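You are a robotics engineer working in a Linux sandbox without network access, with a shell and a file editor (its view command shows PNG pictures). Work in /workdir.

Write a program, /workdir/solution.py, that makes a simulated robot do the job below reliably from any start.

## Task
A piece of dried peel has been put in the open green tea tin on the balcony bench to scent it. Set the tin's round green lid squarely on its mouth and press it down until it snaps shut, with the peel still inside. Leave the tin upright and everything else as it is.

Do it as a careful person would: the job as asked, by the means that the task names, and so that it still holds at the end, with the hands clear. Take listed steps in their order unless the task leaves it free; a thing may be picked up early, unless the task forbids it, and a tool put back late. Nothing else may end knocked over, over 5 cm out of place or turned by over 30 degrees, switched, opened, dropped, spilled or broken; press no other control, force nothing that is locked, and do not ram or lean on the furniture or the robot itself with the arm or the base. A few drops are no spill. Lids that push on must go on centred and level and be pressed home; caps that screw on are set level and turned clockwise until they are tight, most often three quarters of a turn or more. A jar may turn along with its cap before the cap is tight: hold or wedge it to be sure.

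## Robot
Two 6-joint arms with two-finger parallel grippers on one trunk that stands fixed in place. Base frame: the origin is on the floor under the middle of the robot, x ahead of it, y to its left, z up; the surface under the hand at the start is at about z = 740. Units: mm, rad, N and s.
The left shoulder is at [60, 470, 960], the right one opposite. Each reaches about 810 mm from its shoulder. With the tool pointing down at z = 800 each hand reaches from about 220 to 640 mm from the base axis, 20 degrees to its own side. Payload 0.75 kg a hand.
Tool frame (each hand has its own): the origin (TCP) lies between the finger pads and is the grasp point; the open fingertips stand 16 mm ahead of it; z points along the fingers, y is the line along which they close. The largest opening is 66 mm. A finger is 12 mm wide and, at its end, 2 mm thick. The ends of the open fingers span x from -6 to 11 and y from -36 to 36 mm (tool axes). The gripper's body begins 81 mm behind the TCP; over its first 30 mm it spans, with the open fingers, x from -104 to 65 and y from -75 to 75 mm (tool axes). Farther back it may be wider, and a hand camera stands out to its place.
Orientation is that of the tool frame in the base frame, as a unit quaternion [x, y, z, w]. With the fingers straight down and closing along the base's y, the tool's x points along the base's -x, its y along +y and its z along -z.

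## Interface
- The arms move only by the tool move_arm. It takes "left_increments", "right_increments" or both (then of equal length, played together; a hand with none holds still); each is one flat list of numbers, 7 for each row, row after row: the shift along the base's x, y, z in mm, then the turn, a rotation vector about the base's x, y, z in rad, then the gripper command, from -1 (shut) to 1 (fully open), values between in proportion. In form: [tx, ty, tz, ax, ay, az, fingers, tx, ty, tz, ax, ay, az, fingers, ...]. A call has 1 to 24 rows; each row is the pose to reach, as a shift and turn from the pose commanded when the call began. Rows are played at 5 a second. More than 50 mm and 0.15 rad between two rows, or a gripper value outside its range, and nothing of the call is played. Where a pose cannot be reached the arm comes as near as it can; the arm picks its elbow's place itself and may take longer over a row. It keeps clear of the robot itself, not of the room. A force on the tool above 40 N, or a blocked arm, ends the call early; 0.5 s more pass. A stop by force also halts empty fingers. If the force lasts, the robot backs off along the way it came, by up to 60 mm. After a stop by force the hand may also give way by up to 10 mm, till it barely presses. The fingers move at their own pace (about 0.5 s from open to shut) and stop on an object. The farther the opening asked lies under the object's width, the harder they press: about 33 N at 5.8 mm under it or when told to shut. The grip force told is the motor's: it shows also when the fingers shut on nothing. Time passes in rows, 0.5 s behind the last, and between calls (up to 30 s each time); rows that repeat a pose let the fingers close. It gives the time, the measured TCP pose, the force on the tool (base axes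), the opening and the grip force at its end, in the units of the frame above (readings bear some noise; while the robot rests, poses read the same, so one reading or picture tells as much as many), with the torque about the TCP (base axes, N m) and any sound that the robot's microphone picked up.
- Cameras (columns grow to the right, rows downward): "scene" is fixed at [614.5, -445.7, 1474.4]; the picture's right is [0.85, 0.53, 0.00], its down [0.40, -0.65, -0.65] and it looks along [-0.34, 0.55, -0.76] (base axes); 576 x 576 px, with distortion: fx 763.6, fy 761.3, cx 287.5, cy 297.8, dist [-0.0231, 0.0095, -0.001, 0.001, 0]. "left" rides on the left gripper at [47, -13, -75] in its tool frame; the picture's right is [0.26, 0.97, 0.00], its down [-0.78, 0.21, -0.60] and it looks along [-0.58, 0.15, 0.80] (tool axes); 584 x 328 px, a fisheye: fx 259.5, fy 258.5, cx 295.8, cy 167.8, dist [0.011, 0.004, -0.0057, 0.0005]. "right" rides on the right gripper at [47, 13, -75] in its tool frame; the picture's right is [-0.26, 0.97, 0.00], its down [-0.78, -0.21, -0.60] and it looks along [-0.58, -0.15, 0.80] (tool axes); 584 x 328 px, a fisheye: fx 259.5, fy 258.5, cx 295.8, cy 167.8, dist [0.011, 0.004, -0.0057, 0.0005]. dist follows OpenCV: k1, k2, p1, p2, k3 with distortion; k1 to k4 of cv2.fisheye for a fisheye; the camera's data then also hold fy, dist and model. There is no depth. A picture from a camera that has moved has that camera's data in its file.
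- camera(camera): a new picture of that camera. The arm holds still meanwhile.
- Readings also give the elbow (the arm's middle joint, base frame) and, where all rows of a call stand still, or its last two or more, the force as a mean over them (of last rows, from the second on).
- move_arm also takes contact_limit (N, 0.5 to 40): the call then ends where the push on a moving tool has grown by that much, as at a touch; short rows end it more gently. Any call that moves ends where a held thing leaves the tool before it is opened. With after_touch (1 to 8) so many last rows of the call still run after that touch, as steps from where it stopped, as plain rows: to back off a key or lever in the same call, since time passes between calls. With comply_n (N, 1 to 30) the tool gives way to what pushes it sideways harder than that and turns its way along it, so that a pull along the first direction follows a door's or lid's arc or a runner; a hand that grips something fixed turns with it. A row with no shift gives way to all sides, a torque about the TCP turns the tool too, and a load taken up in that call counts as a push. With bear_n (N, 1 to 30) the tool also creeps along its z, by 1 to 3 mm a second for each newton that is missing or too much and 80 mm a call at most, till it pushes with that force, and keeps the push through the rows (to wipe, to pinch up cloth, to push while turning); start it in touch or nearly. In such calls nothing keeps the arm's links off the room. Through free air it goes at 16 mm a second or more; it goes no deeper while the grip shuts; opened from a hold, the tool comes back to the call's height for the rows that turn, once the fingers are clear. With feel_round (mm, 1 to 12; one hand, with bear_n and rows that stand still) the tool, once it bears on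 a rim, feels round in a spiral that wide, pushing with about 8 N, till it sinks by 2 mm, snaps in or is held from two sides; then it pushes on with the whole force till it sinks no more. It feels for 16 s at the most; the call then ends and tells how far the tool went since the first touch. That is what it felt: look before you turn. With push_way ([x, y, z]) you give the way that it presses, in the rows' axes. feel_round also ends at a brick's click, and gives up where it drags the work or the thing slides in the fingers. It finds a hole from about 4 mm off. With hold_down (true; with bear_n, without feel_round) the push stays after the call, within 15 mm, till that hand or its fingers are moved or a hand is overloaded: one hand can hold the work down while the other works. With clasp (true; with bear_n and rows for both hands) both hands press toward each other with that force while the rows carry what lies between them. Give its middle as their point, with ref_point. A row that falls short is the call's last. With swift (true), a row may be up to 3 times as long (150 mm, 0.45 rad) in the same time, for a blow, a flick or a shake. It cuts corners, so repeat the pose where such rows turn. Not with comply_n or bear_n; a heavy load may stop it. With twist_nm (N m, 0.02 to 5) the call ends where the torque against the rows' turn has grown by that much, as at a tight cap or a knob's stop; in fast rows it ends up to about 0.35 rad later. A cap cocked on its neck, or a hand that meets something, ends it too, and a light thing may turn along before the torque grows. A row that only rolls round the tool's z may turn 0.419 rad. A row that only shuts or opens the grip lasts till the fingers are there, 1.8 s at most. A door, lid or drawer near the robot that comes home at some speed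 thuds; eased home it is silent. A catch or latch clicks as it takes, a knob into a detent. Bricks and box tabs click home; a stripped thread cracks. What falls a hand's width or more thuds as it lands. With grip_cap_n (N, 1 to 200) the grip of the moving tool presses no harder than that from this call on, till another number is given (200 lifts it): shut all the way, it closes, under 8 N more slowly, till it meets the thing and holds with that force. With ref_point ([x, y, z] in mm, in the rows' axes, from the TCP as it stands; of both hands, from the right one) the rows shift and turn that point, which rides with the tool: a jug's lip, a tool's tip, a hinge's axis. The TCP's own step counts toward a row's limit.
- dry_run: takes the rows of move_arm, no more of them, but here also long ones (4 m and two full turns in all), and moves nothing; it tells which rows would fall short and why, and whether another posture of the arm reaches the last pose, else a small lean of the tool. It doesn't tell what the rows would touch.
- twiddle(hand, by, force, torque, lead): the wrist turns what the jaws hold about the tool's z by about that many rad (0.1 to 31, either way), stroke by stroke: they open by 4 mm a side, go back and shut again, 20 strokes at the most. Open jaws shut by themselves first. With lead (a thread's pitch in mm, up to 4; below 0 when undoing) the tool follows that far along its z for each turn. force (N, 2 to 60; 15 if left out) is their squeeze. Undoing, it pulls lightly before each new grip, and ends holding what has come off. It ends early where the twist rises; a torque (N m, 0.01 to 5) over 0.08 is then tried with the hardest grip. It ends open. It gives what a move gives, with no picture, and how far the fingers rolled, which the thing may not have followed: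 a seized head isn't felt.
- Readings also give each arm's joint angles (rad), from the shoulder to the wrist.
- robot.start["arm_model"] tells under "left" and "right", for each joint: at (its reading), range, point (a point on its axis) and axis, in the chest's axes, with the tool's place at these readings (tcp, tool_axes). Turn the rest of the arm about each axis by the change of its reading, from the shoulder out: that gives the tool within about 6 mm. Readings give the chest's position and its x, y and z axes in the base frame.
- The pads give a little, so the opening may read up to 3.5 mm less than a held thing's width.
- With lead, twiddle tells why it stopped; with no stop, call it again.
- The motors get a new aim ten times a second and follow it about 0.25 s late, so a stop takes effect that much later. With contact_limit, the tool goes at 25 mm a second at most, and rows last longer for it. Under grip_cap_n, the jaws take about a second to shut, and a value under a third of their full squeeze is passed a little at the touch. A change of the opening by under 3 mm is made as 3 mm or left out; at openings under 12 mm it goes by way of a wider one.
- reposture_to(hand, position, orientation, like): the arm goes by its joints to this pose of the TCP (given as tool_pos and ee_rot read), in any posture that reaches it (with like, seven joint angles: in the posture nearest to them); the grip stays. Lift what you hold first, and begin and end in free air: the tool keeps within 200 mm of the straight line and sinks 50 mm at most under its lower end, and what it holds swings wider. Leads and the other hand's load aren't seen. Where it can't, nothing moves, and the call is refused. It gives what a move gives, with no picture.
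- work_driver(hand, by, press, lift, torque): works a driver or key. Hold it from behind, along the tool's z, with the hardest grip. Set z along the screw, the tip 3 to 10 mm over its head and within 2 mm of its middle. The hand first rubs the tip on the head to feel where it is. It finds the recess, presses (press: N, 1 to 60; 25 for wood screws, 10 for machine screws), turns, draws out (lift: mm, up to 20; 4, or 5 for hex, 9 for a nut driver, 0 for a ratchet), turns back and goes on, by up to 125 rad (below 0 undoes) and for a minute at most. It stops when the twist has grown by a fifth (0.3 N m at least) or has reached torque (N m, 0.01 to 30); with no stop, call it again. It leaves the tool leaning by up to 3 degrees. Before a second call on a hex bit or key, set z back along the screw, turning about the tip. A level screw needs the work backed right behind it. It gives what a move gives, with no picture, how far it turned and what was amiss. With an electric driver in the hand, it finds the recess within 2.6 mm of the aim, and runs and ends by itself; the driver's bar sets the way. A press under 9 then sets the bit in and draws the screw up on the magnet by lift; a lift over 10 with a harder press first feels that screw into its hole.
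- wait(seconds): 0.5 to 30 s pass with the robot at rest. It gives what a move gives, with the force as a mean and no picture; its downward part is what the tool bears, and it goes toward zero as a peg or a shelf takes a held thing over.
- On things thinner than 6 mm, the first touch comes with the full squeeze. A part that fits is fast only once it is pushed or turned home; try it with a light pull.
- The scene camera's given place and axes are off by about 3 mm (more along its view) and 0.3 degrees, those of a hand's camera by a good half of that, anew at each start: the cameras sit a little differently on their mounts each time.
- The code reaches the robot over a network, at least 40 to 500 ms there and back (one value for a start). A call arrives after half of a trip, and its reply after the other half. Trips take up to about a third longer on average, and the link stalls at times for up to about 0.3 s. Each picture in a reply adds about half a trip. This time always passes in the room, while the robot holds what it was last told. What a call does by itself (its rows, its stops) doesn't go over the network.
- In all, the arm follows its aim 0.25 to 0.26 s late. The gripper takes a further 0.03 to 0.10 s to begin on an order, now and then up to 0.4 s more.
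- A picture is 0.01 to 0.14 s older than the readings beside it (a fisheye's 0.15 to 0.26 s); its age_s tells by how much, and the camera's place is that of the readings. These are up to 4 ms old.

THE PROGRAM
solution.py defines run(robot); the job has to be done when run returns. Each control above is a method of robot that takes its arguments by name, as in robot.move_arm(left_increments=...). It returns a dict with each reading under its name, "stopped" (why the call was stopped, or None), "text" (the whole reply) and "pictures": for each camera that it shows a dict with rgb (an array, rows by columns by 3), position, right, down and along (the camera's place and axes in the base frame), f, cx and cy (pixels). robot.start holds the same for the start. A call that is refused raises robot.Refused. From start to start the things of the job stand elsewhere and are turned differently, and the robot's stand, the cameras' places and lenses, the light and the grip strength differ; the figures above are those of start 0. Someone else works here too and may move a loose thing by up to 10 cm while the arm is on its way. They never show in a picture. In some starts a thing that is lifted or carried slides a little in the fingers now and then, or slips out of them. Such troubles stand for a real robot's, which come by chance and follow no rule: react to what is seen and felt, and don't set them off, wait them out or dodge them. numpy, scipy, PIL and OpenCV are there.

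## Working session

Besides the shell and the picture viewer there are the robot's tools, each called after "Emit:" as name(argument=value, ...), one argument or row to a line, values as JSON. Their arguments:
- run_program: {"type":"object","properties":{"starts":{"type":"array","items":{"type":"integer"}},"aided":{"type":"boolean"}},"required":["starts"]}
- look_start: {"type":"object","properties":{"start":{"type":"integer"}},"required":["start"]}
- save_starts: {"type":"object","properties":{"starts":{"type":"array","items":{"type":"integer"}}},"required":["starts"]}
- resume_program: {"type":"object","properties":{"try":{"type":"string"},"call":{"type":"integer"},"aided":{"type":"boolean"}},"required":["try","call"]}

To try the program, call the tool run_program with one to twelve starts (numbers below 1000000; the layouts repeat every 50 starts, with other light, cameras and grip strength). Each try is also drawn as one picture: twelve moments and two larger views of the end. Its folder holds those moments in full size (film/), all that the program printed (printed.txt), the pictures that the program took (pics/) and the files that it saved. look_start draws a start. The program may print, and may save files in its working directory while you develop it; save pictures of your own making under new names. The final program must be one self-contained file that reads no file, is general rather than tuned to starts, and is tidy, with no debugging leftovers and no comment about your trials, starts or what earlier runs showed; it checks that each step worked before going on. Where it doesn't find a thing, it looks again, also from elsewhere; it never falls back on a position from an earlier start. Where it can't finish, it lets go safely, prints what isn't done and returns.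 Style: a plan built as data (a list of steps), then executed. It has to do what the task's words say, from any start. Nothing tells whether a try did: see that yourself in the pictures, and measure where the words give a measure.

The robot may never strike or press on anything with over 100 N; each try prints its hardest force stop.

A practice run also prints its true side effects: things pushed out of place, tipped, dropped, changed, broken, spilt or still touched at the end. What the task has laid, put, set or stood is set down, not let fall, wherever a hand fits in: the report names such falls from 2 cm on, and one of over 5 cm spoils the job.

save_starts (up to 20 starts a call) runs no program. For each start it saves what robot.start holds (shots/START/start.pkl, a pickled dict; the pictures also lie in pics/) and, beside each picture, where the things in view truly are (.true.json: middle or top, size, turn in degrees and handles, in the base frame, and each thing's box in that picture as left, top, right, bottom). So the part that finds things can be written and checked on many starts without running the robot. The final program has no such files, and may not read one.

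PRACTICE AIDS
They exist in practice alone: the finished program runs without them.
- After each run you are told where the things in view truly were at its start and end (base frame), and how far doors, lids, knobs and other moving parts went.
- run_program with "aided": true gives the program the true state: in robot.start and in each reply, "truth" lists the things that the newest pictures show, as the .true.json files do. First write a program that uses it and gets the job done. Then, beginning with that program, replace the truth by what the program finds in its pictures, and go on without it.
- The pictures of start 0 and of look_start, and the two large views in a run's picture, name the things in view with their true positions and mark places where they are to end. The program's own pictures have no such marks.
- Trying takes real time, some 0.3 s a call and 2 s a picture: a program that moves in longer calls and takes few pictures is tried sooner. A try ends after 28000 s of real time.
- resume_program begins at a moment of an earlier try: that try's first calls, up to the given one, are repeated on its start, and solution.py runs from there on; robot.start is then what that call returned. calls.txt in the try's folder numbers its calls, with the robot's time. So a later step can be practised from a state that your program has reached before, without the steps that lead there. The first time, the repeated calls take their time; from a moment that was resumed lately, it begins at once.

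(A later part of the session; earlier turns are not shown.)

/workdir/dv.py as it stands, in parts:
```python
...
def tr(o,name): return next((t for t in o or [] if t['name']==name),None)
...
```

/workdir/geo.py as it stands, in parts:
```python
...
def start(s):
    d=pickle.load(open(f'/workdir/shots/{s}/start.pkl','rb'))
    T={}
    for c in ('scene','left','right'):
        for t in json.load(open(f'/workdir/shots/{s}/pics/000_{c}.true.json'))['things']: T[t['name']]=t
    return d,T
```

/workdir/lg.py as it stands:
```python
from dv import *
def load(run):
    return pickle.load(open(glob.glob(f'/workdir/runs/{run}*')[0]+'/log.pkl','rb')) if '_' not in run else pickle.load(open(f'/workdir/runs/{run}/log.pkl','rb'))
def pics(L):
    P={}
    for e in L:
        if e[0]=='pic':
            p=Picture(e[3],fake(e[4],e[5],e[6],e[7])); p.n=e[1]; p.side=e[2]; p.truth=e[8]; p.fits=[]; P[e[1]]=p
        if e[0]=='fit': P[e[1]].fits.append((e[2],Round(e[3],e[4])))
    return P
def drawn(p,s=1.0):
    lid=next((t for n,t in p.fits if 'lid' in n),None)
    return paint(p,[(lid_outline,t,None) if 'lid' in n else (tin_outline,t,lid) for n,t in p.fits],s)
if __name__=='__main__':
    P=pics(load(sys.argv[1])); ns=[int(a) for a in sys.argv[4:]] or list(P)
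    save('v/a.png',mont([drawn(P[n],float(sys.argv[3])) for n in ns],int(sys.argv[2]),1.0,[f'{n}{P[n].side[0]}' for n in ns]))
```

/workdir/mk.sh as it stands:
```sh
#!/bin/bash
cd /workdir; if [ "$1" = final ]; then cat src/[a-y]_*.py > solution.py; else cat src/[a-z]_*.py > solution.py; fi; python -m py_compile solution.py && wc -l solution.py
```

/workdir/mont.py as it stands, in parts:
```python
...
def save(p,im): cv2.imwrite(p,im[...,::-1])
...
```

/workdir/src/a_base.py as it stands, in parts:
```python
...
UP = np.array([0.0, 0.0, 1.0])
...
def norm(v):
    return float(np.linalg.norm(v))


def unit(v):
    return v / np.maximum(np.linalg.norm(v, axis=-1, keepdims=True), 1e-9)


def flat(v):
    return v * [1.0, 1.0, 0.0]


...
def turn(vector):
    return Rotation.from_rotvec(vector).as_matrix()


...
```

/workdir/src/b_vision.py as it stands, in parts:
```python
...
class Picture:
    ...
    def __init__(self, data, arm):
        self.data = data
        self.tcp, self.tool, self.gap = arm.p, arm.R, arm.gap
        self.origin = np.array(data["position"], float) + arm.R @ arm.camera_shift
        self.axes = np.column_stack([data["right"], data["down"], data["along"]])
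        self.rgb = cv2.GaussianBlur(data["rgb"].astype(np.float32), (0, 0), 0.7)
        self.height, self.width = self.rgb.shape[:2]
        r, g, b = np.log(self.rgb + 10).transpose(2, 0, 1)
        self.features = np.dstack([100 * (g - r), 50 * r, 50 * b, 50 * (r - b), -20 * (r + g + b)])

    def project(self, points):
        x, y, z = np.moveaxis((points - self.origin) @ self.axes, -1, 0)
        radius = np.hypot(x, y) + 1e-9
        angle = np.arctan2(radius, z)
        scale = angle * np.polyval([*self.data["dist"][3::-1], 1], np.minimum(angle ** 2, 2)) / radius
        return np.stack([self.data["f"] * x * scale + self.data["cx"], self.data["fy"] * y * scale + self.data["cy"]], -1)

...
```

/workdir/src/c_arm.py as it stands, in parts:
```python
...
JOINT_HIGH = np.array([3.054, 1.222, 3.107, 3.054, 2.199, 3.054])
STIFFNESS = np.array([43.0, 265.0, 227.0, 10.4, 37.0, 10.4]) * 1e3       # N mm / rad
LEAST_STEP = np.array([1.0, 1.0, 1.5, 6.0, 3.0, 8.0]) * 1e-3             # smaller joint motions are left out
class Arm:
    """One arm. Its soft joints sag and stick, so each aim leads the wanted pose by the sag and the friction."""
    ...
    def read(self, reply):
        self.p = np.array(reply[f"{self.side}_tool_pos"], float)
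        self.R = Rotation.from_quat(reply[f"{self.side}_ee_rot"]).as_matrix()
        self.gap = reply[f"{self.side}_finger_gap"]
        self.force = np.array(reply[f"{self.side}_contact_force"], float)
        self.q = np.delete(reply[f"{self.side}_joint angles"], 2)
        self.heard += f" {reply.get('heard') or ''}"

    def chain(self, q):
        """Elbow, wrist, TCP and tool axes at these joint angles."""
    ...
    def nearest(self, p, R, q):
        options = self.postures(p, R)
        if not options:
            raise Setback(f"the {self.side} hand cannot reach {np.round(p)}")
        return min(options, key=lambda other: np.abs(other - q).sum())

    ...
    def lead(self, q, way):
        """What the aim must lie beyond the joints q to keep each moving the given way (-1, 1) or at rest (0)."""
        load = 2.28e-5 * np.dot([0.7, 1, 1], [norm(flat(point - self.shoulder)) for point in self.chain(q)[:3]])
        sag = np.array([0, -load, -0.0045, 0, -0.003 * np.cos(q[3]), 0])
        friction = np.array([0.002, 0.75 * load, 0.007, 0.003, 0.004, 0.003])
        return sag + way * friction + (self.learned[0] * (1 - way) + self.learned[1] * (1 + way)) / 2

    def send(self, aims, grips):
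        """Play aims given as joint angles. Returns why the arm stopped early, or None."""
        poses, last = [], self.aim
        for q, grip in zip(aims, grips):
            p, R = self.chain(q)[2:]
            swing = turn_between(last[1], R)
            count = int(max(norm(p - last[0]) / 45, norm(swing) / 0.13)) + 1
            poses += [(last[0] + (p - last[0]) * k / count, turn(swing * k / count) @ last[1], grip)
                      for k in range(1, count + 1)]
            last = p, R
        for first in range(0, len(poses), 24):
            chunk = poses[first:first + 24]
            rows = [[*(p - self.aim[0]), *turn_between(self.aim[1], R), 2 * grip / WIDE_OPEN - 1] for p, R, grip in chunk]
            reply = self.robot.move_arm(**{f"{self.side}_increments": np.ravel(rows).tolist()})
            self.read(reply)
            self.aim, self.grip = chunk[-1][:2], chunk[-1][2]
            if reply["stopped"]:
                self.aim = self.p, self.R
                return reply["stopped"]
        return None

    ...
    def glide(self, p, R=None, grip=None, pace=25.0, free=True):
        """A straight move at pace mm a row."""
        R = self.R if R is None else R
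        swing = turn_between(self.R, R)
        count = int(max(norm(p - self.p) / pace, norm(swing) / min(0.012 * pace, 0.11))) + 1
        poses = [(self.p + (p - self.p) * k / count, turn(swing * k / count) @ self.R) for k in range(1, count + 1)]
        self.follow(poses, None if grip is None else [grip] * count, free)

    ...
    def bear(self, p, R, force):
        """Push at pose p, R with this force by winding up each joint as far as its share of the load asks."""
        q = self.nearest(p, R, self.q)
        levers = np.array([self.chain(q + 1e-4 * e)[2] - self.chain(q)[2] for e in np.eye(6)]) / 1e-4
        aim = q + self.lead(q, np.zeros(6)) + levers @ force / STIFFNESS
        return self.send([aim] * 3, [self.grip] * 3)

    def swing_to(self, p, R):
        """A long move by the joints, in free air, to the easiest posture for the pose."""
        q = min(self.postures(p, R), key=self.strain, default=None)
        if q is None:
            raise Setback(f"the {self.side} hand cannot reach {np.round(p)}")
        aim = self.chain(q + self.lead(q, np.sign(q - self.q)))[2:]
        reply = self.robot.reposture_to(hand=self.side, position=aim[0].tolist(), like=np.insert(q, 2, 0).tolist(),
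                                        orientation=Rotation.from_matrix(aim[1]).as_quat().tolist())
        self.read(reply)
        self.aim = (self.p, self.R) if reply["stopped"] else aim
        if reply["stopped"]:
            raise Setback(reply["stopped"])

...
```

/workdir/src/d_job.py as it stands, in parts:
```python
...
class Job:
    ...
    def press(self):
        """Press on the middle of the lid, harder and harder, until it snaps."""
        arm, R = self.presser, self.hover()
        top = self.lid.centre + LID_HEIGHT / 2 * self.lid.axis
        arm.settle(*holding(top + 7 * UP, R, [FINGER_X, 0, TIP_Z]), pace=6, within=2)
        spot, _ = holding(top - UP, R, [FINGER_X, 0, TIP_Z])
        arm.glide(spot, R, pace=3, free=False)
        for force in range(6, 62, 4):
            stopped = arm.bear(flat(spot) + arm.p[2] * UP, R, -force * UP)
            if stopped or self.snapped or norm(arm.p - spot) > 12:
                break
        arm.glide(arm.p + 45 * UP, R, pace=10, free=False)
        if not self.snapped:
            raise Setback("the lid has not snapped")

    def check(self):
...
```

Emit:
run_program(
  starts=[0,3],
  aided=true,
)

```text
start 0: the program ran to its end; ended at 112 s after 73 calls; force stops 0; side effects: none; picture: runs/016_start0/film.png
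truly, at the start (base frame, mm): green tea tin middle [480.0, -133.0, 803.0], turned 90.0 degrees; lid middle [460.0, 80.0, 777.0], turned 90.0 degrees; laundry soap middle [460.0, 80.0, 756.0], turned 90.0 degrees; clothes peg middle [300.0, -413.0, 745.0], turned 120.0 degrees; clothes peg middle [529.0, -387.0, 749.0], turned 89.0 degrees; iron heat dial middle [380.0, 395.0, 819.0], turned to 0.0 degrees (shut 0.0, open 270.0); clothes peg middle [554.0, -373.0, 749.0], turned 89.0 degrees; mill water cup middle [410.0, -520.0, 783.0], turned 90.0 degrees; clothes peg middle [579.0, -378.0, 749.0], turned 90.0 degrees; soaked bean cup middle [300.0, -540.0, 783.0], turned 90.0 degrees; iron middle [380.0, 380.0, 816.0], turned 90.0 degrees; clothes peg middle [554.0, -444.0, 749.0], turned 91.0 degrees; clothes peg middle [605.0, -380.0, 749.0], turned 91.0 degrees
truly, at the end (base frame, mm): green tea tin middle [480.0, -133.0, 803.0], turned 90.0 degrees; lid middle [480.0, -133.0, 866.0], turned 63.0 degrees; laundry soap middle [457.0, 81.0, 756.0], turned 89.0 degrees; clothes peg middle [300.0, -413.0, 745.0], turned 120.0 degrees; clothes peg middle [554.0, -373.0, 749.0], turned 89.0 degrees; clothes peg middle [579.0, -378.0, 749.0], turned 90.0 degrees; iron heat dial middle [380.0, 395.0, 819.0], turned to 0.0 degrees (shut 0.0, open 270.0); clothes peg middle [605.0, -380.0, 749.0], turned 91.0 degrees; clothes peg middle [554.0, -444.0, 749.0], turned 91.0 degrees; iron middle [380.0, 380.0, 816.0], turned 90.0 degrees; clothes peg middle [630.0, -374.0, 749.0], turned 90.0 degrees; clothes peg middle [580.0, -445.0, 749.0], turned 92.0 degrees; soaked bean cup middle [300.0, -540.0, 783.0], turned 90.0 degrees; peg basket middle [600.0, -443.0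, 765.0], turned 90.0 degrees; clothes peg middle [605.0, -452.0, 749.0], turned 88.0 degrees; spring onion pot middle [680.0, 220.0, 919.0], turned 90.0 degrees
truly, parts that move: iron heat dial turns from 0 (shut) to 270 (open) degrees: 0 at the start, 0 to 0 on the way, 0 at the end
END t=112 lid [480, -133, 866]/0 tin [480, -133, 803]/0 cpu 16 nudges 1 surveys 1

start 3: the program ran to its end; ended at 120 s after 72 calls; force stops 0; side effects: none; picture: runs/016_start3/film.png
truly, at the start (base frame, mm): green tea tin middle [530.0, -208.0, 803.0], turned 90.0 degrees; clothes peg middle [350.0, -488.0, 745.0], turned 120.0 degrees; mill water cup middle [460.0, -570.0, 783.0], turned 90.0 degrees; clothes peg middle [579.0, -462.0, 749.0], turned 89.0 degrees; soaked bean cup middle [350.0, -590.0, 783.0], turned 90.0 degrees; clothes peg middle [604.0, -448.0, 749.0], turned 89.0 degrees; dried peel middle [530.0, -208.0, 749.0], turned 90.0 degrees; lid middle [510.0, 30.0, 777.0], turned 90.0 degrees; clothes peg middle [629.0, -453.0, 749.0], turned 90.0 degrees; clothes peg middle [604.0, -519.0, 749.0], turned 91.0 degrees; laundry soap middle [510.0, 30.0, 756.0], turned 90.0 degrees; clothes peg middle [655.0, -455.0, 749.0], turned 91.0 degrees; clothes peg middle [629.0, -521.0, 749.0], turned 92.0 degrees; peg basket middle [650.0, -518.0, 765.0], turned 90.0 degrees; clothes peg middle [680.0, -449.0, 749.0], turned 90.0 degrees; clothes peg middle [655.0, -527.0, 749.0], turned 88.0 degrees
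truly, at the end (base frame, mm): green tea tin middle [536.0, -208.0, 803.0], turned 90.0 degrees; lid middle [536.0, -208.0, 866.0], turned 73.0 degrees; laundry soap middle [508.0, 29.0, 756.0], turned 91.0 degrees; clothes peg middle [350.0, -488.0, 745.0], turned 120.0 degrees; clothes peg middle [604.0, -448.0, 749.0], turned 89.0 degrees; mill water cup middle [460.0, -570.0, 783.0], turned 90.0 degrees; clothes peg middle [629.0, -453.0, 749.0], turned 90.0 degrees; soaked bean cup middle [350.0, -590.0, 783.0], turned 90.0 degrees; iron heat dial middle [430.0, 345.0, 819.0], turned to 0.0 degrees (shut 0.0, open 270.0); clothes peg middle [655.0, -455.0, 749.0], turned 91.0 degrees; clothes peg middle [604.0, -519.0, 749.0], turned 91.0 degrees; clothes peg middle [680.0, -449.0, 749.0], turned 90.0 degrees; clothes peg middle [629.0, -521.0, 749.0], turned 92.0 degrees; iron middle [430.0, 330.0, 816.0], turned 90.0 degrees; peg basket middle [650.0, -518.0, 765.0], turned 90.0 degrees; clothes peg middle [655.0, -527.0, 749.0], turned 88.0 degrees
truly, parts that move: iron heat dial turns from 0 (shut) to 270 (open) degrees: 0 at the start, 0 to 0 on the way, 0 at the end
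END t=120 lid [536, -208, 866]/0 tin [536, -208, 803]/0 cpu 15 nudges 1 surveys 1
```

```bash
cd /workdir; cut -c1-190 runs/016_start0/trace.txt; echo ------; cut -c1-190 runs/016_start3/trace.txt | sed -n '/> lay/,$p'
```

```text
> survey call None
    survey () None t=2 lid [460, 80, 777]/0 tin [480, -133, 803]/0
     R([ 466.4 -136.3  854. ] ax[0.8 3.5] s0.95 v1.00) R([459.7  89.4 762.8] ax[ 5.2 -2.1] s1.00 v1.00) ([-1.5  0.   0. ],1.47) [(array([ 0.7, -1.9, -1.5]), 0.82), (array([-2.3,  0.2,  0.8])
> pinch call 4
    pinch_way () (left,-0.09) t=2 lid [460, 80, 777]/0 tin [480, -133, 803]/0
    see_lid (pic8) R([468.7  96.2 762.6] ax[ 1.8 -0.6] s1.00 v1.00) t=18 lid [460, 80, 777]/0 tin [480, -133, 803]/0
    see_lid (pic10) R([469.9  96.1 765.4] ax[ 2.  -0.6] s1.00 v1.00) t=21 lid [460, 80, 777]/0 tin [480, -133, 803]/0
    see_lid (pic12) R([469.9  95.1 767.3] ax[ 1.8 -0.6] s1.00 v0.81) t=23 lid [460, 80, 777]/0 tin [480, -133, 803]/0
    see_lid (pic14) R([469.1  94.7 768.2] ax[ 1.9 -0.5] s0.98 v0.86) t=25 lid [460, 80, 777]/0 tin [480, -133, 803]/0
    see_lid (pic18) R([469.   93.9 769.2] ax[ 1.8 -0.4] s0.97 v0.85) t=30 lid [460, 80, 777]/0 tin [480, -133, 803]/0
   held 22 [ 0.3  3.  48.3] [ -0.  -57.2   3.4] s1.00 v0.62 gap 7.5 t=37 lid [454, 97, 940]/17 tin [480, -133, 803]/0
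    pinch () None t=37 lid [454, 97, 940]/17 tin [480, -133, 803]/0
> lay call 22
   held 24 [ 0.7  3.1 47.6] [ -0.2 -57.2   3.7] s0.98 v0.62 gap 7.5 t=40 lid [401, -107, 938]/16 tin [480, -133, 803]/0
    see_tin (pic24,R([415.1 -97.7 931. ] ax[14.6 -9.9] s0.98 v0.62),30) R([ 490.3 -121.5  858.7] ax[-1.5  0.7] s0.87 v0.85) t=40 lid [401, -107, 938]/16 tin [480, -133, 803]/0
   held 26 [ 0.9  3.2 48.2] [ -0.3 -57.2   3.8] s1.00 v0.62 gap 7.5 t=43 lid [448, -117, 915]/5 tin [480, -133, 803]/0
    see_tin (pic26,R([ 466.  -105.6  908.6] ax[ 5.3 -3.4] s1.00 v0.62),15) R([ 494.7 -119.2  860.4] ax[-1.5  0.6] s0.73 v0.85) t=43 lid [448, -117, 915]/5 tin [480, -133, 803]/0
   held 28 [ 0.8  3.2 47.5] [ -0.2 -57.2   3.9] s0.94 v0.62 gap 7.5 t=45 lid [463, -122, 895]/5 tin [480, -133, 803]/0
    see_tin (pic28,R([ 481.2 -110.6  889.5] ax[ 5.  -3.7] s0.94 v0.62),15) R([ 495.5 -119.9  860.9] ax[-1.3  0.7] s0.69 v0.73) t=45 lid [463, -122, 895]/5 tin [480, -133, 803]/0
   held 30 [ 0.6  3.3 47.5] [ -0.3 -57.1   4.2] s1.00 v0.62 gap 7.5 t=47 lid [468, -124, 884]/5 tin [480, -133, 803]/0
    see_tin (pic30,R([ 486.  -112.   878.8] ax[ 5.2 -3.8] s1.00 v0.62),15) R([ 498.4 -120.8  859.7] ax[-0.5  0.5] s0.72 v0.64) t=47 lid [468, -124, 884]/5 tin [480, -133, 803]/0
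    see_lid (pic34) R([ 486.5 -113.4  864. ] ax[-5.9  4.2] s1.00 v1.00) t=54 lid [469, -126, 870]/10 tin [480, -133, 803]/0
    see_tin (pic34,R([ 486.5 -113.4  864. ] ax[-5.9  4.2] s1.00 v1.00)) R([ 498.  -119.5  860.9] ax[-0.5  1.3] s0.86 v0.38) t=54 lid [469, -126, 870]/10 tin [480, -133, 803]/0
    see_lid_on_tin (pic34) ([-11.5   6.    3.3  -0.1   0.1   1. ],) t=54 lid [469, -126, 870]/10 tin [480, -133, 803]/0
    see_lid (pic37) R([ 488.1 -111.1  859.2] ax[-6.2  4.2] s0.99 v0.93) t=59 lid [469, -126, 870]/10 tin [480, -133, 803]/0
    see_tin (pic37,R([ 488.1 -111.1  859.2] ax[-6.2  4.2] s0.99 v0.93)) R([ 496.6 -116.5  858. ] ax[-2.1  1.1] s0.97 v0.48) t=59 lid [469, -126, 870]/10 tin [480, -133, 803]/0
    see_lid_on_tin (pic37) ([-8.4  5.4  1.6 -0.1  0.1  1. ],) t=59 lid [469, -126, 870]/10 tin [480, -133, 803]/0
    lay () None t=61 lid [469, -126, 870]/10 tin [480, -133, 803]/0
> take_posts call 38
    take_posts () None t=65 lid [469, -126, 870]/10 tin [480, -133, 803]/0
> centre call 40
    see_lid (pic42) R([ 471.9 -126.2  862.2] ax[-6.   6.4] s0.95 v1.00) t=67 lid [469, -126, 870]/10 tin [480, -133, 803]/0
    see_tin (pic42,R([ 471.9 -126.2  862.2] ax[-6.   6.4] s0.95 v1.00)) R([ 483.2 -133.   858.3] ax[-0.5  4.5] s0.95 v0.48) t=67 lid [469, -126, 870]/10 tin [480, -133, 803]/0
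    see_lid_on_tin (pic42) ([-11.3   6.5   4.5  -0.1   0.    1. ],) t=67 lid [469, -126, 870]/10 tin [480, -133, 803]/0
    see_lid (pic43) R([ 473.8 -128.5  867.7] ax[-6.   3.7] s0.94 v1.00) t=67 lid [469, -126, 870]/10 tin [480, -133, 803]/0
    see_tin (pic43,R([ 473.8 -128.5  867.7] ax[-6.   3.7] s0.94 v1.00)) R([ 483.4 -136.4  864.7] ax[-0.5 -2.5] s0.91 v0.61) t=67 lid [469, -126, 870]/10 tin [480, -133, 803]/0
    see_lid_on_tin (pic43) ([-9.5  8.1  2.8 -0.1  0.1  1. ],) t=67 lid [469, -126, 870]/10 tin [480, -133, 803]/0
    measure_seat () ([-11.1   6.8   5. ],[-5.7  5.  56.8]) t=67 lid [469, -126, 870]/10 tin [480, -133, 803]/0
> nudge call 43
> hover call 43
    see_lid (pic45) R([ 469.8 -126.   867.7] ax[-5.9  4.1] s1.00 v0.61) t=70 lid [469, -126, 870]/10 tin [480, -133, 803]/0
    see_lid (pic47) R([ 470.4 -127.2  867.7] ax[-6.4  4.1] s0.95 v0.63) t=72 lid [469, -126, 870]/10 tin [480, -133, 803]/0
    hover ()  t=72 lid [469, -126, 870]/10 tin [480, -133, 803]/0
    nudge ([-11.1   6.8   5. ],[-5.7  5.  56.8]) None t=87 lid [481, -133, 867]/0 tin [481, -133, 803]/0
    see_lid (pic56) R([ 483.8 -134.1  858.3] ax[1.7 0.9] s0.99 v1.00) t=89 lid [481, -133, 867]/0 tin [481, -133, 803]/0
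    see_tin (pic56,R([ 483.8 -134.1  858.3] ax[1.7 0.9] s0.99 v1.00)) R([ 483.5 -134.1  857.6] ax[-0.2  3.7] s0.98 v0.61) t=89 lid [481, -133, 867]/0 tin [481, -133, 803]/0
    see_lid_on_tin (pic56) ([14.1 -1.6 41.5  1.9 -2.7 57.2],) t=89 lid [481, -133, 867]/0 tin [481, -133, 803]/0
    see_lid (pic57) R([ 486.6 -135.6  864.7] ax[ 1.5 -1.8] s1.00 v1.00) t=89 lid [481, -133, 867]/0 tin [481, -133, 803]/0
    see_tin (pic57,R([ 486.6 -135.6  864.7] ax[ 1.5 -1.8] s1.00 v1.00)) R([ 486.6 -135.   863. ] ax[-0.4 -2.4] s0.93 v0.58) t=89 lid [481, -133, 867]/0 tin [481, -133, 803]/0
    see_lid_on_tin (pic57) ([ 0.  -0.6  1.8  0.   0.   1. ],) t=89 lid [481, -133, 867]/0 tin [481, -133, 803]/0
    measure_seat () ([ 0.8 -0.2  1.4],[ 1.7 -0.2 57.3]) t=89 lid [481, -133, 867]/0 tin [481, -133, 803]/0
    centre () None t=89 lid [481, -133, 867]/0 tin [481, -133, 803]/0
> press call 57
> hover call 57
    see_lid (pic59) R([ 481.5 -132.7  864.5] ax[ 1.  -1.5] s1.00 v0.65) t=93 lid [481, -133, 867]/0 tin [481, -133, 803]/0
    see_lid (pic61) R([ 482.1 -133.8  864.9] ax[ 1.8 -1.1] s0.99 v0.65) t=95 lid [481, -133, 867]/0 tin [481, -133, 803]/0
    hover ()  t=95 lid [481, -133, 867]/0 tin [481, -133, 803]/0
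    bear -6.0 [ 478.5 -135.2  890.9] [-0.4  1.1  3.1] t=100 lid [480, -133, 867]/0 tin [481, -133, 803]/0
    bear -10.0 [ 477.5 -135.9  890.8] [1.9 1.2 6.9] t=101 lid [479, -134, 868]/1 tin [480, -133, 804]/1
    bear -14.0 [ 477.2 -136.4  890.9] [10.2  9.2 11.7] t=102 lid [479, -135, 868]/1 tin [480, -134, 804]/1
   !! 67 None snap
    bear -18.0 [ 475.3 -137.9  890.4] [ 1.6  2.7 13.9] t=103 lid [477, -136, 867]/2 tin [479, -135, 805]/2
    press () None t=105 lid [480, -133, 866]/0 tin [480, -133, 803]/0
> check call 68
    see_lid (pic70) R([ 482.8 -134.1  857. ] ax[1.8 1. ] s0.99 v1.00) t=108 lid [480, -133, 866]/0 tin [480, -133, 803]/0
    see_tin (pic70,R([ 482.8 -134.1  857. ] ax[1.8 1. ] s0.99 v1.00)) R([ 483.3 -135.   857.2] ax[-0.3  3.6] s0.97 v0.55) t=108 lid [480, -133, 866]/0 tin [480, -133, 803]/0
    see_lid_on_tin (pic70) ([-31.7  51.8  -4.4   2.1  -2.6  57.2],) t=108 lid [480, -133, 866]/0 tin [480, -133, 803]/0
    see_lid (pic71) R([ 486.  -135.8  863.1] ax[ 1.2 -2.1] s1.00 v1.00) t=108 lid [480, -133, 866]/0 tin [480, -133, 803]/0
    see_tin (pic71,R([ 486.  -135.8  863.1] ax[ 1.2 -2.1] s1.00 v1.00)) R([ 486.5 -135.2  862.4] ax[-0.3 -2.3] s0.93 v0.54) t=108 lid [480, -133, 866]/0 tin [480, -133, 803]/0
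    see_lid_on_tin (pic71) ([-27.8 -36.5  45.3   1.5   0.2  57.3],) t=108 lid [480, -133, 866]/0 tin [480, -133, 803]/0
    measure_seat () ([31.1 -6.1 -1.5],[ 1.5 -0.5 57.3]) t=108 lid [480, -133, 866]/0 tin [480, -133, 803]/0
    check () None t=108 lid [480, -133, 866]/0 tin [480, -133, 803]/0
> withdraw call 71
    withdraw () None t=112 lid [480, -133, 866]/0 tin [480, -133, 803]/0
------
> lay call 21
   held 23 [  0.4 -12.   46.3] [ 0.4 55.6 14. ] s0.94 v0.64 gap 6.8 t=39 lid [465, -200, 923]/29 tin [530, -208, 803]/0
    see_tin (pic23,R([ 466.2 -202.4  924.2] ax[27.1  0.2] s0.94 v0.64),30) R([ 528.2 -208.5  871. ] ax[-3.6 -0.6] s0.86 v0.88) t=39 lid [465, -200, 923]/29 tin [530, -208, 803]/0
   held 25 [  0.4 -12.2  46. ] [-0.1 55.5 14. ] s0.95 v0.62 gap 6.8 t=41 lid [494, -207, 924]/16 tin [530, -208, 803]/0
    see_tin (pic25,R([ 495.4 -209.5  925.9] ax[14.4 -0.7] s0.95 v0.62),15) R([ 526.9 -206.7  871.5] ax[-3.8 -0.9] s0.68 v0.99) t=41 lid [494, -207, 924]/16 tin [530, -208, 803]/0
   held 27 [  0.2 -12.3  46.3] [-0.2 55.6 14. ] s0.96 v0.66 gap 6.8 t=43 lid [506, -205, 900]/16 tin [530, -208, 803]/0
    see_tin (pic27,R([ 507.7 -207.9  901.9] ax[14.4 -0.9] s0.96 v0.66),15) R([ 527.4 -207.6  870.4] ax[-3.4 -0.7] s0.65 v0.86) t=43 lid [506, -205, 900]/16 tin [530, -208, 803]/0
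   held 29 [  0.2 -12.6  45.9] [-0.1 55.5 14.1] s0.92 v0.75 gap 6.8 t=45 lid [511, -205, 887]/16 tin [530, -208, 803]/0
    see_tin (pic29,R([ 512.3 -207.6  889. ] ax[14.5 -0.9] s0.92 v0.75),15) R([ 527.2 -207.6  870.4] ax[-3.6 -0.6] s0.70 v0.69) t=45 lid [511, -205, 887]/16 tin [530, -208, 803]/0
    see_lid (pic33) R([ 507.1 -206.2  871.5] ax[-11.4  -0.5] s0.91 v1.00) t=54 lid [508, -205, 869]/11 tin [530, -208, 803]/0
    see_tin (pic33,R([ 507.1 -206.2  871.5] ax[-11.4  -0.5] s0.91 v1.00)) R([ 527.8 -209.   870.5] ax[-4.3 -1.5] s0.74 v0.38) t=54 lid [508, -205, 869]/11 tin [530, -208, 803]/0
    see_lid_on_tin (pic33) ([-20.5   2.8   2.4  -0.1   0.    1. ],) t=54 lid [508, -205, 869]/11 tin [530, -208, 803]/0
    see_lid (pic36) R([ 509.9 -205.8  869.5] ax[-10.   -0.5] s0.94 v0.92) t=59 lid [508, -205, 869]/11 tin [530, -208, 803]/0
    see_tin (pic36,R([ 509.9 -205.8  869.5] ax[-10.   -0.5] s0.94 v0.92)) R([ 531.3 -207.7  868.5] ax[-3.8 -0.4] s0.93 v0.42) t=59 lid [508, -205, 869]/11 tin [530, -208, 803]/0
    see_lid_on_tin (pic36) ([-21.3   1.9   2.4  -0.1  -0.    1. ],) t=59 lid [508, -205, 869]/11 tin [530, -208, 803]/0
    lay () None t=62 lid [508, -205, 869]/11 tin [530, -208, 803]/0
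> take_posts call 37
    take_posts () None t=67 lid [508, -205, 869]/11 tin [530, -208, 803]/0
> centre call 39
    see_lid (pic41) R([ 506.6 -215.9  861.2] ax[-12.9  -0.5] s0.92 v1.00) t=69 lid [508, -205, 869]/11 tin [530, -208, 803]/0
    see_tin (pic41,R([ 506.6 -215.9  861.2] ax[-12.9  -0.5] s0.92 v1.00)) R([ 531.6 -223.   856.2] ax[-4.1  1.1] s0.96 v0.60) t=69 lid [508, -205, 869]/11 tin [530, -208, 803]/0
    see_lid_on_tin (pic41) ([-24.6   6.9   7.   -0.2  -0.    1. ],) t=69 lid [508, -205, 869]/11 tin [530, -208, 803]/0
    see_lid (pic42) R([ 513.  -200.7  872.1] ax[-11.2   0.2] s0.92 v0.89) t=69 lid [508, -205, 869]/11 tin [530, -208, 803]/0
    see_tin (pic42,R([ 513.  -200.7  872.1] ax[-11.2   0.2] s0.92 v0.89)) R([ 534.1 -204.5  870.7] ax[-3.  -2.6] s0.91 v0.47) t=69 lid [508, -205, 869]/11 tin [530, -208, 803]/0
    see_lid_on_tin (pic42) ([-21.    3.9   2.3  -0.1   0.    1. ],) t=69 lid [508, -205, 869]/11 tin [530, -208, 803]/0
    measure_seat () ([-22.5   3.    4.1],[-8.9  1.3 56.6]) t=69 lid [508, -205, 869]/11 tin [530, -208, 803]/0
> nudge call 42
> hover call 42
    see_lid (pic44) R([ 509.7 -200.3  869.8] ax[-11.7   2.1] s0.95 v0.61) t=73 lid [508, -205, 869]/11 tin [530, -208, 803]/0
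    see_lid (pic46) R([ 509.4 -200.3  870.3] ax[-13.4   2.6] s0.95 v0.60) t=75 lid [508, -205, 869]/11 tin [530, -208, 803]/0
    hover ()  t=75 lid [508, -205, 869]/11 tin [530, -208, 803]/0
    nudge ([-22.5   3.    4.1],[-8.9  1.3 56.6]) None t=90 lid [537, -209, 867]/0 tin [536, -208, 803]/0
    see_lid (pic54) R([ 536.2 -221.7  859.2] ax[-2.8 -1.9] s0.96 v1.00) t=92 lid [537, -209, 867]/0 tin [536, -208, 803]/0
    see_tin (pic54,R([ 536.2 -221.7  859.2] ax[-2.8 -1.9] s0.96 v1.00)) R([ 538.7 -225.3  855.8] ax[-4.   0.5] s0.97 v0.60) t=92 lid [537, -209, 867]/0 tin [536, -208, 803]/0
    see_lid_on_tin (pic54) ([-2.2  3.5  3.6  0.  -0.   1. ],) t=92 lid [537, -209, 867]/0 tin [536, -208, 803]/0
    see_lid (pic55) R([ 543.2 -203.6  870.4] ax[-0.  -1.7] s1.00 v1.00) t=92 lid [537, -209, 867]/0 tin [536, -208, 803]/0
    see_tin (pic55,R([ 543.2 -203.6  870.4] ax[-0.  -1.7] s1.00 v1.00)) R([ 542.8 -203.7  869.4] ax[-2.6 -2.2] s0.96 v0.59) t=92 lid [537, -209, 867]/0 tin [536, -208, 803]/0
    see_lid_on_tin (pic55) ([22.1  4.  57.7  2.6  0.5 57.2],) t=92 lid [537, -209, 867]/0 tin [536, -208, 803]/0
    measure_seat () ([0.7 0.  1.4],[ 1.9 -0.5 57.3]) t=92 lid [537, -209, 867]/0 tin [536, -208, 803]/0
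    centre () None t=92 lid [537, -209, 867]/0 tin [536, -208, 803]/0
> press call 55
> hover call 55
    see_lid (pic57) R([ 537.7 -203.6  867.4] ax[-0.9 -1.3] s1.00 v0.62) t=98 lid [537, -209, 867]/0 tin [536, -208, 803]/0
    see_lid (pic59) R([ 538.  -203.8  867.9] ax[-0.4 -1.5] s0.96 v0.66) t=100 lid [537, -209, 867]/0 tin [536, -208, 803]/0
    hover ()  t=100 lid [537, -209, 867]/0 tin [536, -208, 803]/0
    bear -6.0 [ 535.2 -204.9  892.2] [13.4  7.7  4.2] t=105 lid [537, -208, 867]/0 tin [537, -208, 803]/0
    bear -10.0 [ 533.8 -205.9  892. ] [7.  4.5 7.7] t=106 lid [536, -209, 867]/0 tin [536, -209, 804]/0
    bear -14.0 [ 533.5 -205.9  891.9] [14.9  9.  12.7] t=108 lid [535, -209, 867]/0 tin [536, -209, 804]/0
    bear -18.0 [ 532.4 -206.4  892.1] [13.   7.9 16.2] t=109 lid [534, -210, 868]/1 tin [535, -209, 804]/1
   !! 66 None snap
    bear -22.0 [ 530.5 -207.2  891.3] [15.5  9.  19.6] t=110 lid [532, -211, 867]/2 tin [534, -209, 804]/2
    press () None t=112 lid [536, -208, 866]/0 tin [536, -208, 803]/0
> check call 67
    see_lid (pic69) R([ 536.3 -221.8  857.8] ax[-2.9 -2.2] s0.99 v1.00) t=114 lid [536, -208, 866]/0 tin [536, -208, 803]/0
    see_tin (pic69,R([ 536.3 -221.8  857.8] ax[-2.9 -2.2] s0.99 v1.00)) R([ 538.5 -224.8  856.1] ax[-3.9  0.4] s1.00 v0.57) t=114 lid [536, -208, 866]/0 tin [536, -208, 803]/0
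    see_lid_on_tin (pic69) ([-2.1  2.9  1.9  0.  -0.   1. ],) t=114 lid [536, -208, 866]/0 tin [536, -208, 803]/0
    see_lid (pic70) R([ 542.3 -202.9  868.5] ax[-0.7 -2.1] s0.96 v1.00) t=114 lid [536, -208, 866]/0 tin [536, -208, 803]/0
    see_tin (pic70,R([ 542.3 -202.9  868.5] ax[-0.7 -2.1] s0.96 v1.00)) R([ 540.8 -203.9  870.4] ax[-2.9 -2.2] s0.94 v0.51) t=114 lid [536, -208, 866]/0 tin [536, -208, 803]/0
    see_lid_on_tin (pic70) ([ 1.4  0.9 -2.   0.   0.   1. ],) t=114 lid [536, -208, 866]/0 tin [536, -208, 803]/0
    measure_seat () ([ 19.4  -0.3 -19. ],[ 1.5 -1.1 57.3]) t=114 lid [536, -208, 866]/0 tin [536, -208, 803]/0
    check () None t=114 lid [536, -208, 866]/0 tin [536, -208, 803]/0
> withdraw call 70
    withdraw () None t=120 lid [536, -208, 866]/0 tin [536, -208, 803]/0
```

```bash
cd /workdir; cat > t.py <<'E'
from lg import *
P=pics(load('016_start0')); Q=pics(load('016_start3'))
print(tr(list(P[70].truth.values()),'green tea tin'),tr(list(P[70].truth.values()),'lid'))
ims=[]
for p in (P[70],P[71],Q[70],P[34]):
    t=[t for n,t in p.fits if 'tin' in n][0]; u,v=p.project(t.centre-50*UP)
    s=3.2; im=np.pad(drawn(p,s),((400,400),(400,400),(0,0))); u=int(u*s)+400; v=int(v*s)+400
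    ims.append(im[v-330:v+330,u-240:u+240])
save('v/a.png',np.hstack(ims))
E
python t.py
```

```text
{'name': 'green tea tin', 'centre': [480.0, -133.0, 803.0], 'size': [79.0, 79.0, 127.0], 'yaw': 90.0, 'tilt': 0, 'foot_top_z': [740.0, 867.0]} {'name': 'lid', 'centre': [480.0, -133.0, 866.0], 'size': [86.0, 86.0, 10.0], 'yaw': 63.0, 'tilt': 0, 'foot_top_z': [861.0, 871.0]}
```

View /workdir/v/a.png

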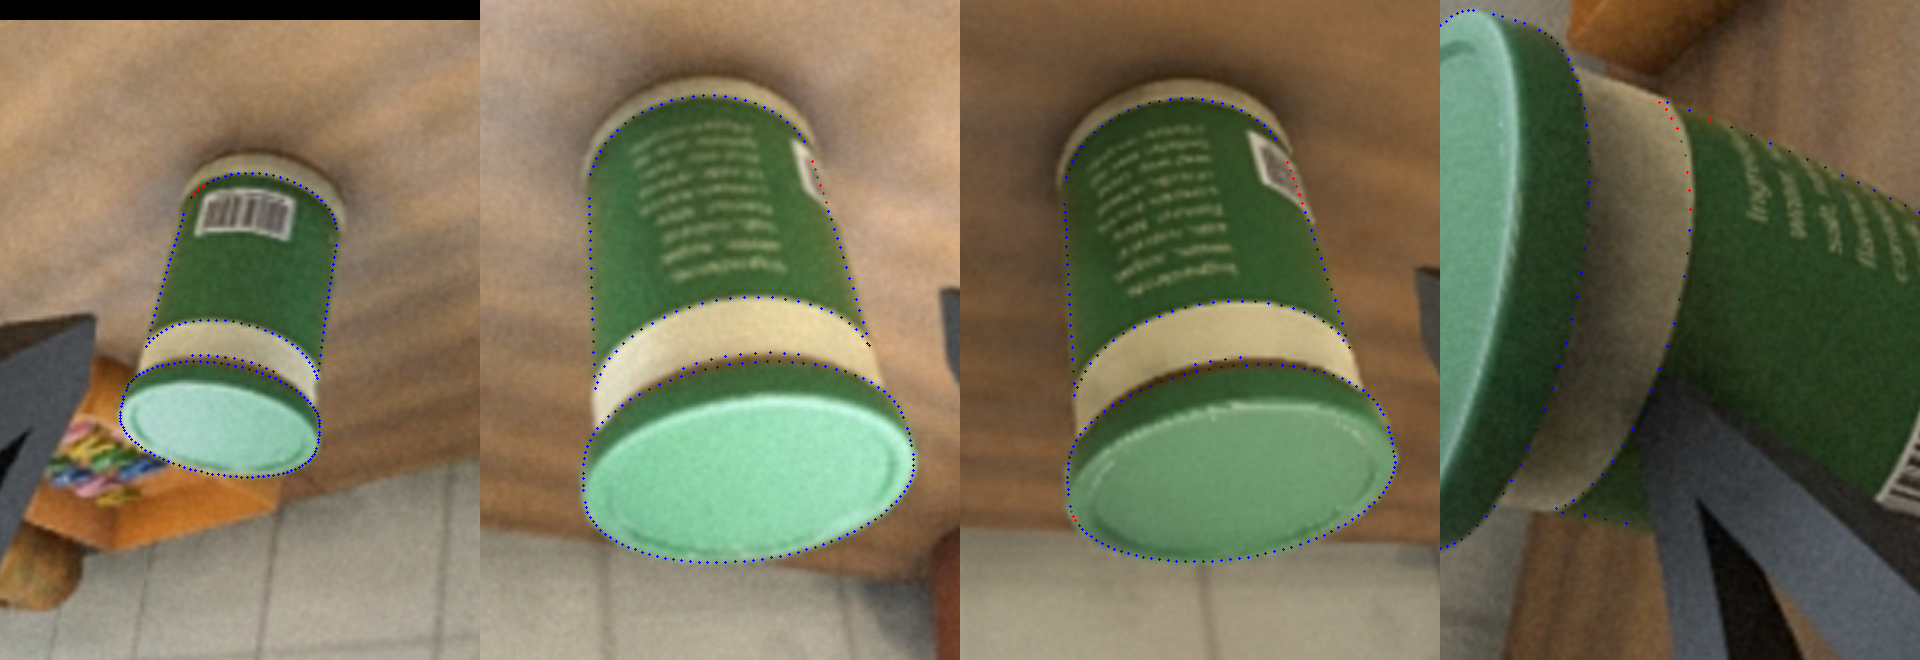

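```bash
cd /workdir; cat > t_bear.py <<'E'
from lg import *
class RB: pass
def replay(run):
    L=load(run); calls=[e for e in L if e[0]=='call']
    d=pickle.load(open(f"shots/{int(run.split('start')[1])%50}/start.pkl",'rb')) if 0 else None
    rb=RB(); rb.start=calls[0][4]; arms={s:Arm(rb,s) for s in ('left','right')}
    out=[]
    for e in calls:
        n,k,kw,r=e[1:5]
        for s,a in arms.items():
            if k=='reposture_to' and kw['hand']==s: a.aim=(np.array(kw['position']),Rotation.from_quat(kw['orientation']).as_matrix())
            elif k=='move_arm' and s+'_increments' in kw:
                row=np.array(kw[s+'_increments'][-7:]); a.aim=(a.aim[0]+row[:3],turn(row[3:6])@a.aim[1])
            else: a.read(r); continue
            a.read(r)
            if r['stopped']: a.aim=(a.p,a.R)
            out.append((n,s,a.nearest(*a.aim,a.q),a.nearest(a.p,a.R,a.q),a.p,a.aim[0],a.force,a,e[5],r))
    return out
if __name__=='__main__':
    for run,lo,hi in (('016_start0',62,67),('016_start3',60,66)):
        for n,s,qa,q,p,pa,F,a,T,r in replay(run):
            if lo<=n<=hi:
                if n==lo: q0=q; print('q',np.round(q,2).tolist(),'pitch',np.degrees(np.arcsin(-a.chain(q)[3][2,2])))
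                J=np.array([a.chain(q+1e-4*e)[2]-a.chain(q)[2] for e in np.eye(6)])/1e-4
                print(n,s,'aim-q-lead',(qa-q-a.lead(q,np.zeros(6)))*1e3,'dq',(q-q0)*1e3,'p',p,'aim',pa,'F',F)
        print(J.T)
E
python t_bear.py
```

```text
q [0.67, 0.5, 1.45, 0.0, 0.88, 0.01] pitch 72.02408968097541
62 right aim-q-lead [-1.8 23.2  2.1 -3.5  1.8  2.4] dq [0. 0. 0. 0. 0. 0.] p [ 478.7 -134.9  892.7] aim [ 480.6 -135.4  895.2] F [1.7 3.8 6.5]
63 right aim-q-lead [-2.2 32.8  4.  -5.3  5.7  5. ] dq [ -0.3   0.9   8.4   1.7 -25.   -2.5] p [ 480.3 -133.5  890.9] aim [ 480.9 -135.6  887.3] F [ 5.3  5.1 13.3]
64 right aim-q-lead [-0.  16.5 -1.5 -5.8 18.7  7.2] dq [-0.9 -0.2  7.4  2.5 -9.9 -4.8] p [ 478.5 -135.2  890.9] aim [ 478.6 -136.2  897.2] F [-0.4  1.1  3.1]
65 right aim-q-lead [-3.1 24.7  5.3  4.7 17.6 -6.4] dq [ 2.2 -0.4  6.6 -7.8 -2.1  8.8] p [ 477.5 -135.9  890.8] aim [ 475.8 -138.5  890.4] F [1.9 1.2 6.9]
66 right aim-q-lead [-1.9 32.9 12.5  2.1 19.4 -1.2] dq [ 1.  -0.4  5.5 -5.1  2.5  3.7] p [ 477.2 -136.4  890.9] aim [ 472.9 -140.8  883.7] F [10.2  9.2 11.7]
67 right aim-q-lead [-1.3 42.4 16.1 -0.1 16.7  1.9] dq [ 0.4 -1.9  7.7 -2.7 12.2  0.5] p [ 475.3 -137.9  890.4] aim [ 469.9 -143.1  877.2] F [ 1.6  2.7 13.9]
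[[-332.1  -54.4 -237.9  -97.  -149.3    0. ]
 [ 415.3  -43.5 -190.4  121.  -119.7    0. ]
 [   0.  -531.8 -336.    -0.2  -58.3    0. ]]
q [0.51, 0.52, 1.4, -0.0, 0.91, 0.0] pitch 72.1630573472765
60 right aim-q-lead [ 0.5 20.1  9.7 -3.5 -6.9  7.5] dq [0. 0. 0. 0. 0. 0.] p [ 535.  -205.3  896.2] aim [ 535.8 -205.2  898.5] F [0.9 0.9 6.6]
61 right aim-q-lead [  0.2  25.5  14.6  -3.3 -10.3   7.2] dq [  0.3   4.2   8.1  -0.2 -20.5   0.4] p [ 536.  -204.6  892.4] aim [ 535.8 -205.1  890.4] F [ 7.   3.3 11.3]
62 right aim-q-lead [ 0.3 10.7  8.5 -4.5 12.5  8. ] dq [  0.1   3.8   8.7   1.1 -16.8  -0.4] p [ 535.2 -204.9  892.2] aim [ 533.7 -206.3  898.9] F [13.4  7.7  4.2]
63 right aim-q-lead [-0.5 20.6 12.9 -0.2 12.1  0.6] dq [  1.    2.2  10.6  -3.1 -10.3   7. ] p [ 533.8 -205.9  892. ] aim [ 530.6 -208.   891.8] F [7.  4.5 7.7]
64 right aim-q-lead [-0.8 29.8 17.6  0.  19.1  0.2] dq [  1.3   1.5  12.3  -3.2 -11.2   7.3] p [ 533.5 -205.9  891.9] aim [ 527.4 -209.8  884.8] F [14.9  9.  12.7]
65 right aim-q-lead [-0.5 40.1 21.8 -1.7 21.5  3.4] dq [ 1.  -0.6 14.2 -1.4 -7.2  4.1] p [ 532.4 -206.4  892.1] aim [ 524.  -211.7  878. ] F [13.   7.9 16.2]
66 right aim-q-lead [-0.7 48.  26.9 -2.2 19.1  2.9] dq [ 1.2 -0.6 14.9 -0.8  2.5  4.6] p [ 530.5 -207.2  891.3] aim [ 520.7 -213.5  871.6] F [15.5  9.  19.6]
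[[-262.8  -60.  -261.3  -77.  -167.     0. ]
 [ 470.5  -33.5 -146.   137.6  -93.5    0. ]
 [   0.  -538.9 -337.9   -0.1  -58.     0. ]]
```

```bash
cd /workdir; python - <<'E'
p='src/d_job.py'; s=open(p).read()
s=s.replace("""        arm.glide(spot, R, pace=3, free=False)
        for force in range(6, 62, 4):
            stopped = arm.bear(flat(spot) + arm.p[2] * UP, R, -force * UP)
            if stopped or self.snapped or norm(arm.p - spot) > 12:
                break
""","""        arm.glide(spot, R, pace=3, free=False)
        counter = np.zeros(3)               # the tin rocks with the fingers, so their drift is worked against
        for force in range(8, 62, 4):
            stopped = arm.bear(flat(spot + counter) + arm.p[2] * UP, R, -force * UP)
            drift = flat(arm.p - spot)
            if stopped or self.snapped or norm(arm.p - spot) > 12:
                break
            counter -= 1.5 * unit(drift) * max(norm(drift) - 0.8, 0)
""")
open(p,'w').write(s)
p='src/c_arm.py'; s=open(p).read()
s=s.replace("[43.0, 265.0, 227.0, 10.4, 37.0, 10.4]","[43.0, 265.0, 227.0, 10.4, 55.0, 10.4]")
open(p,'w').write(s)
E
./mk.sh
```

```text
959 solution.py
```

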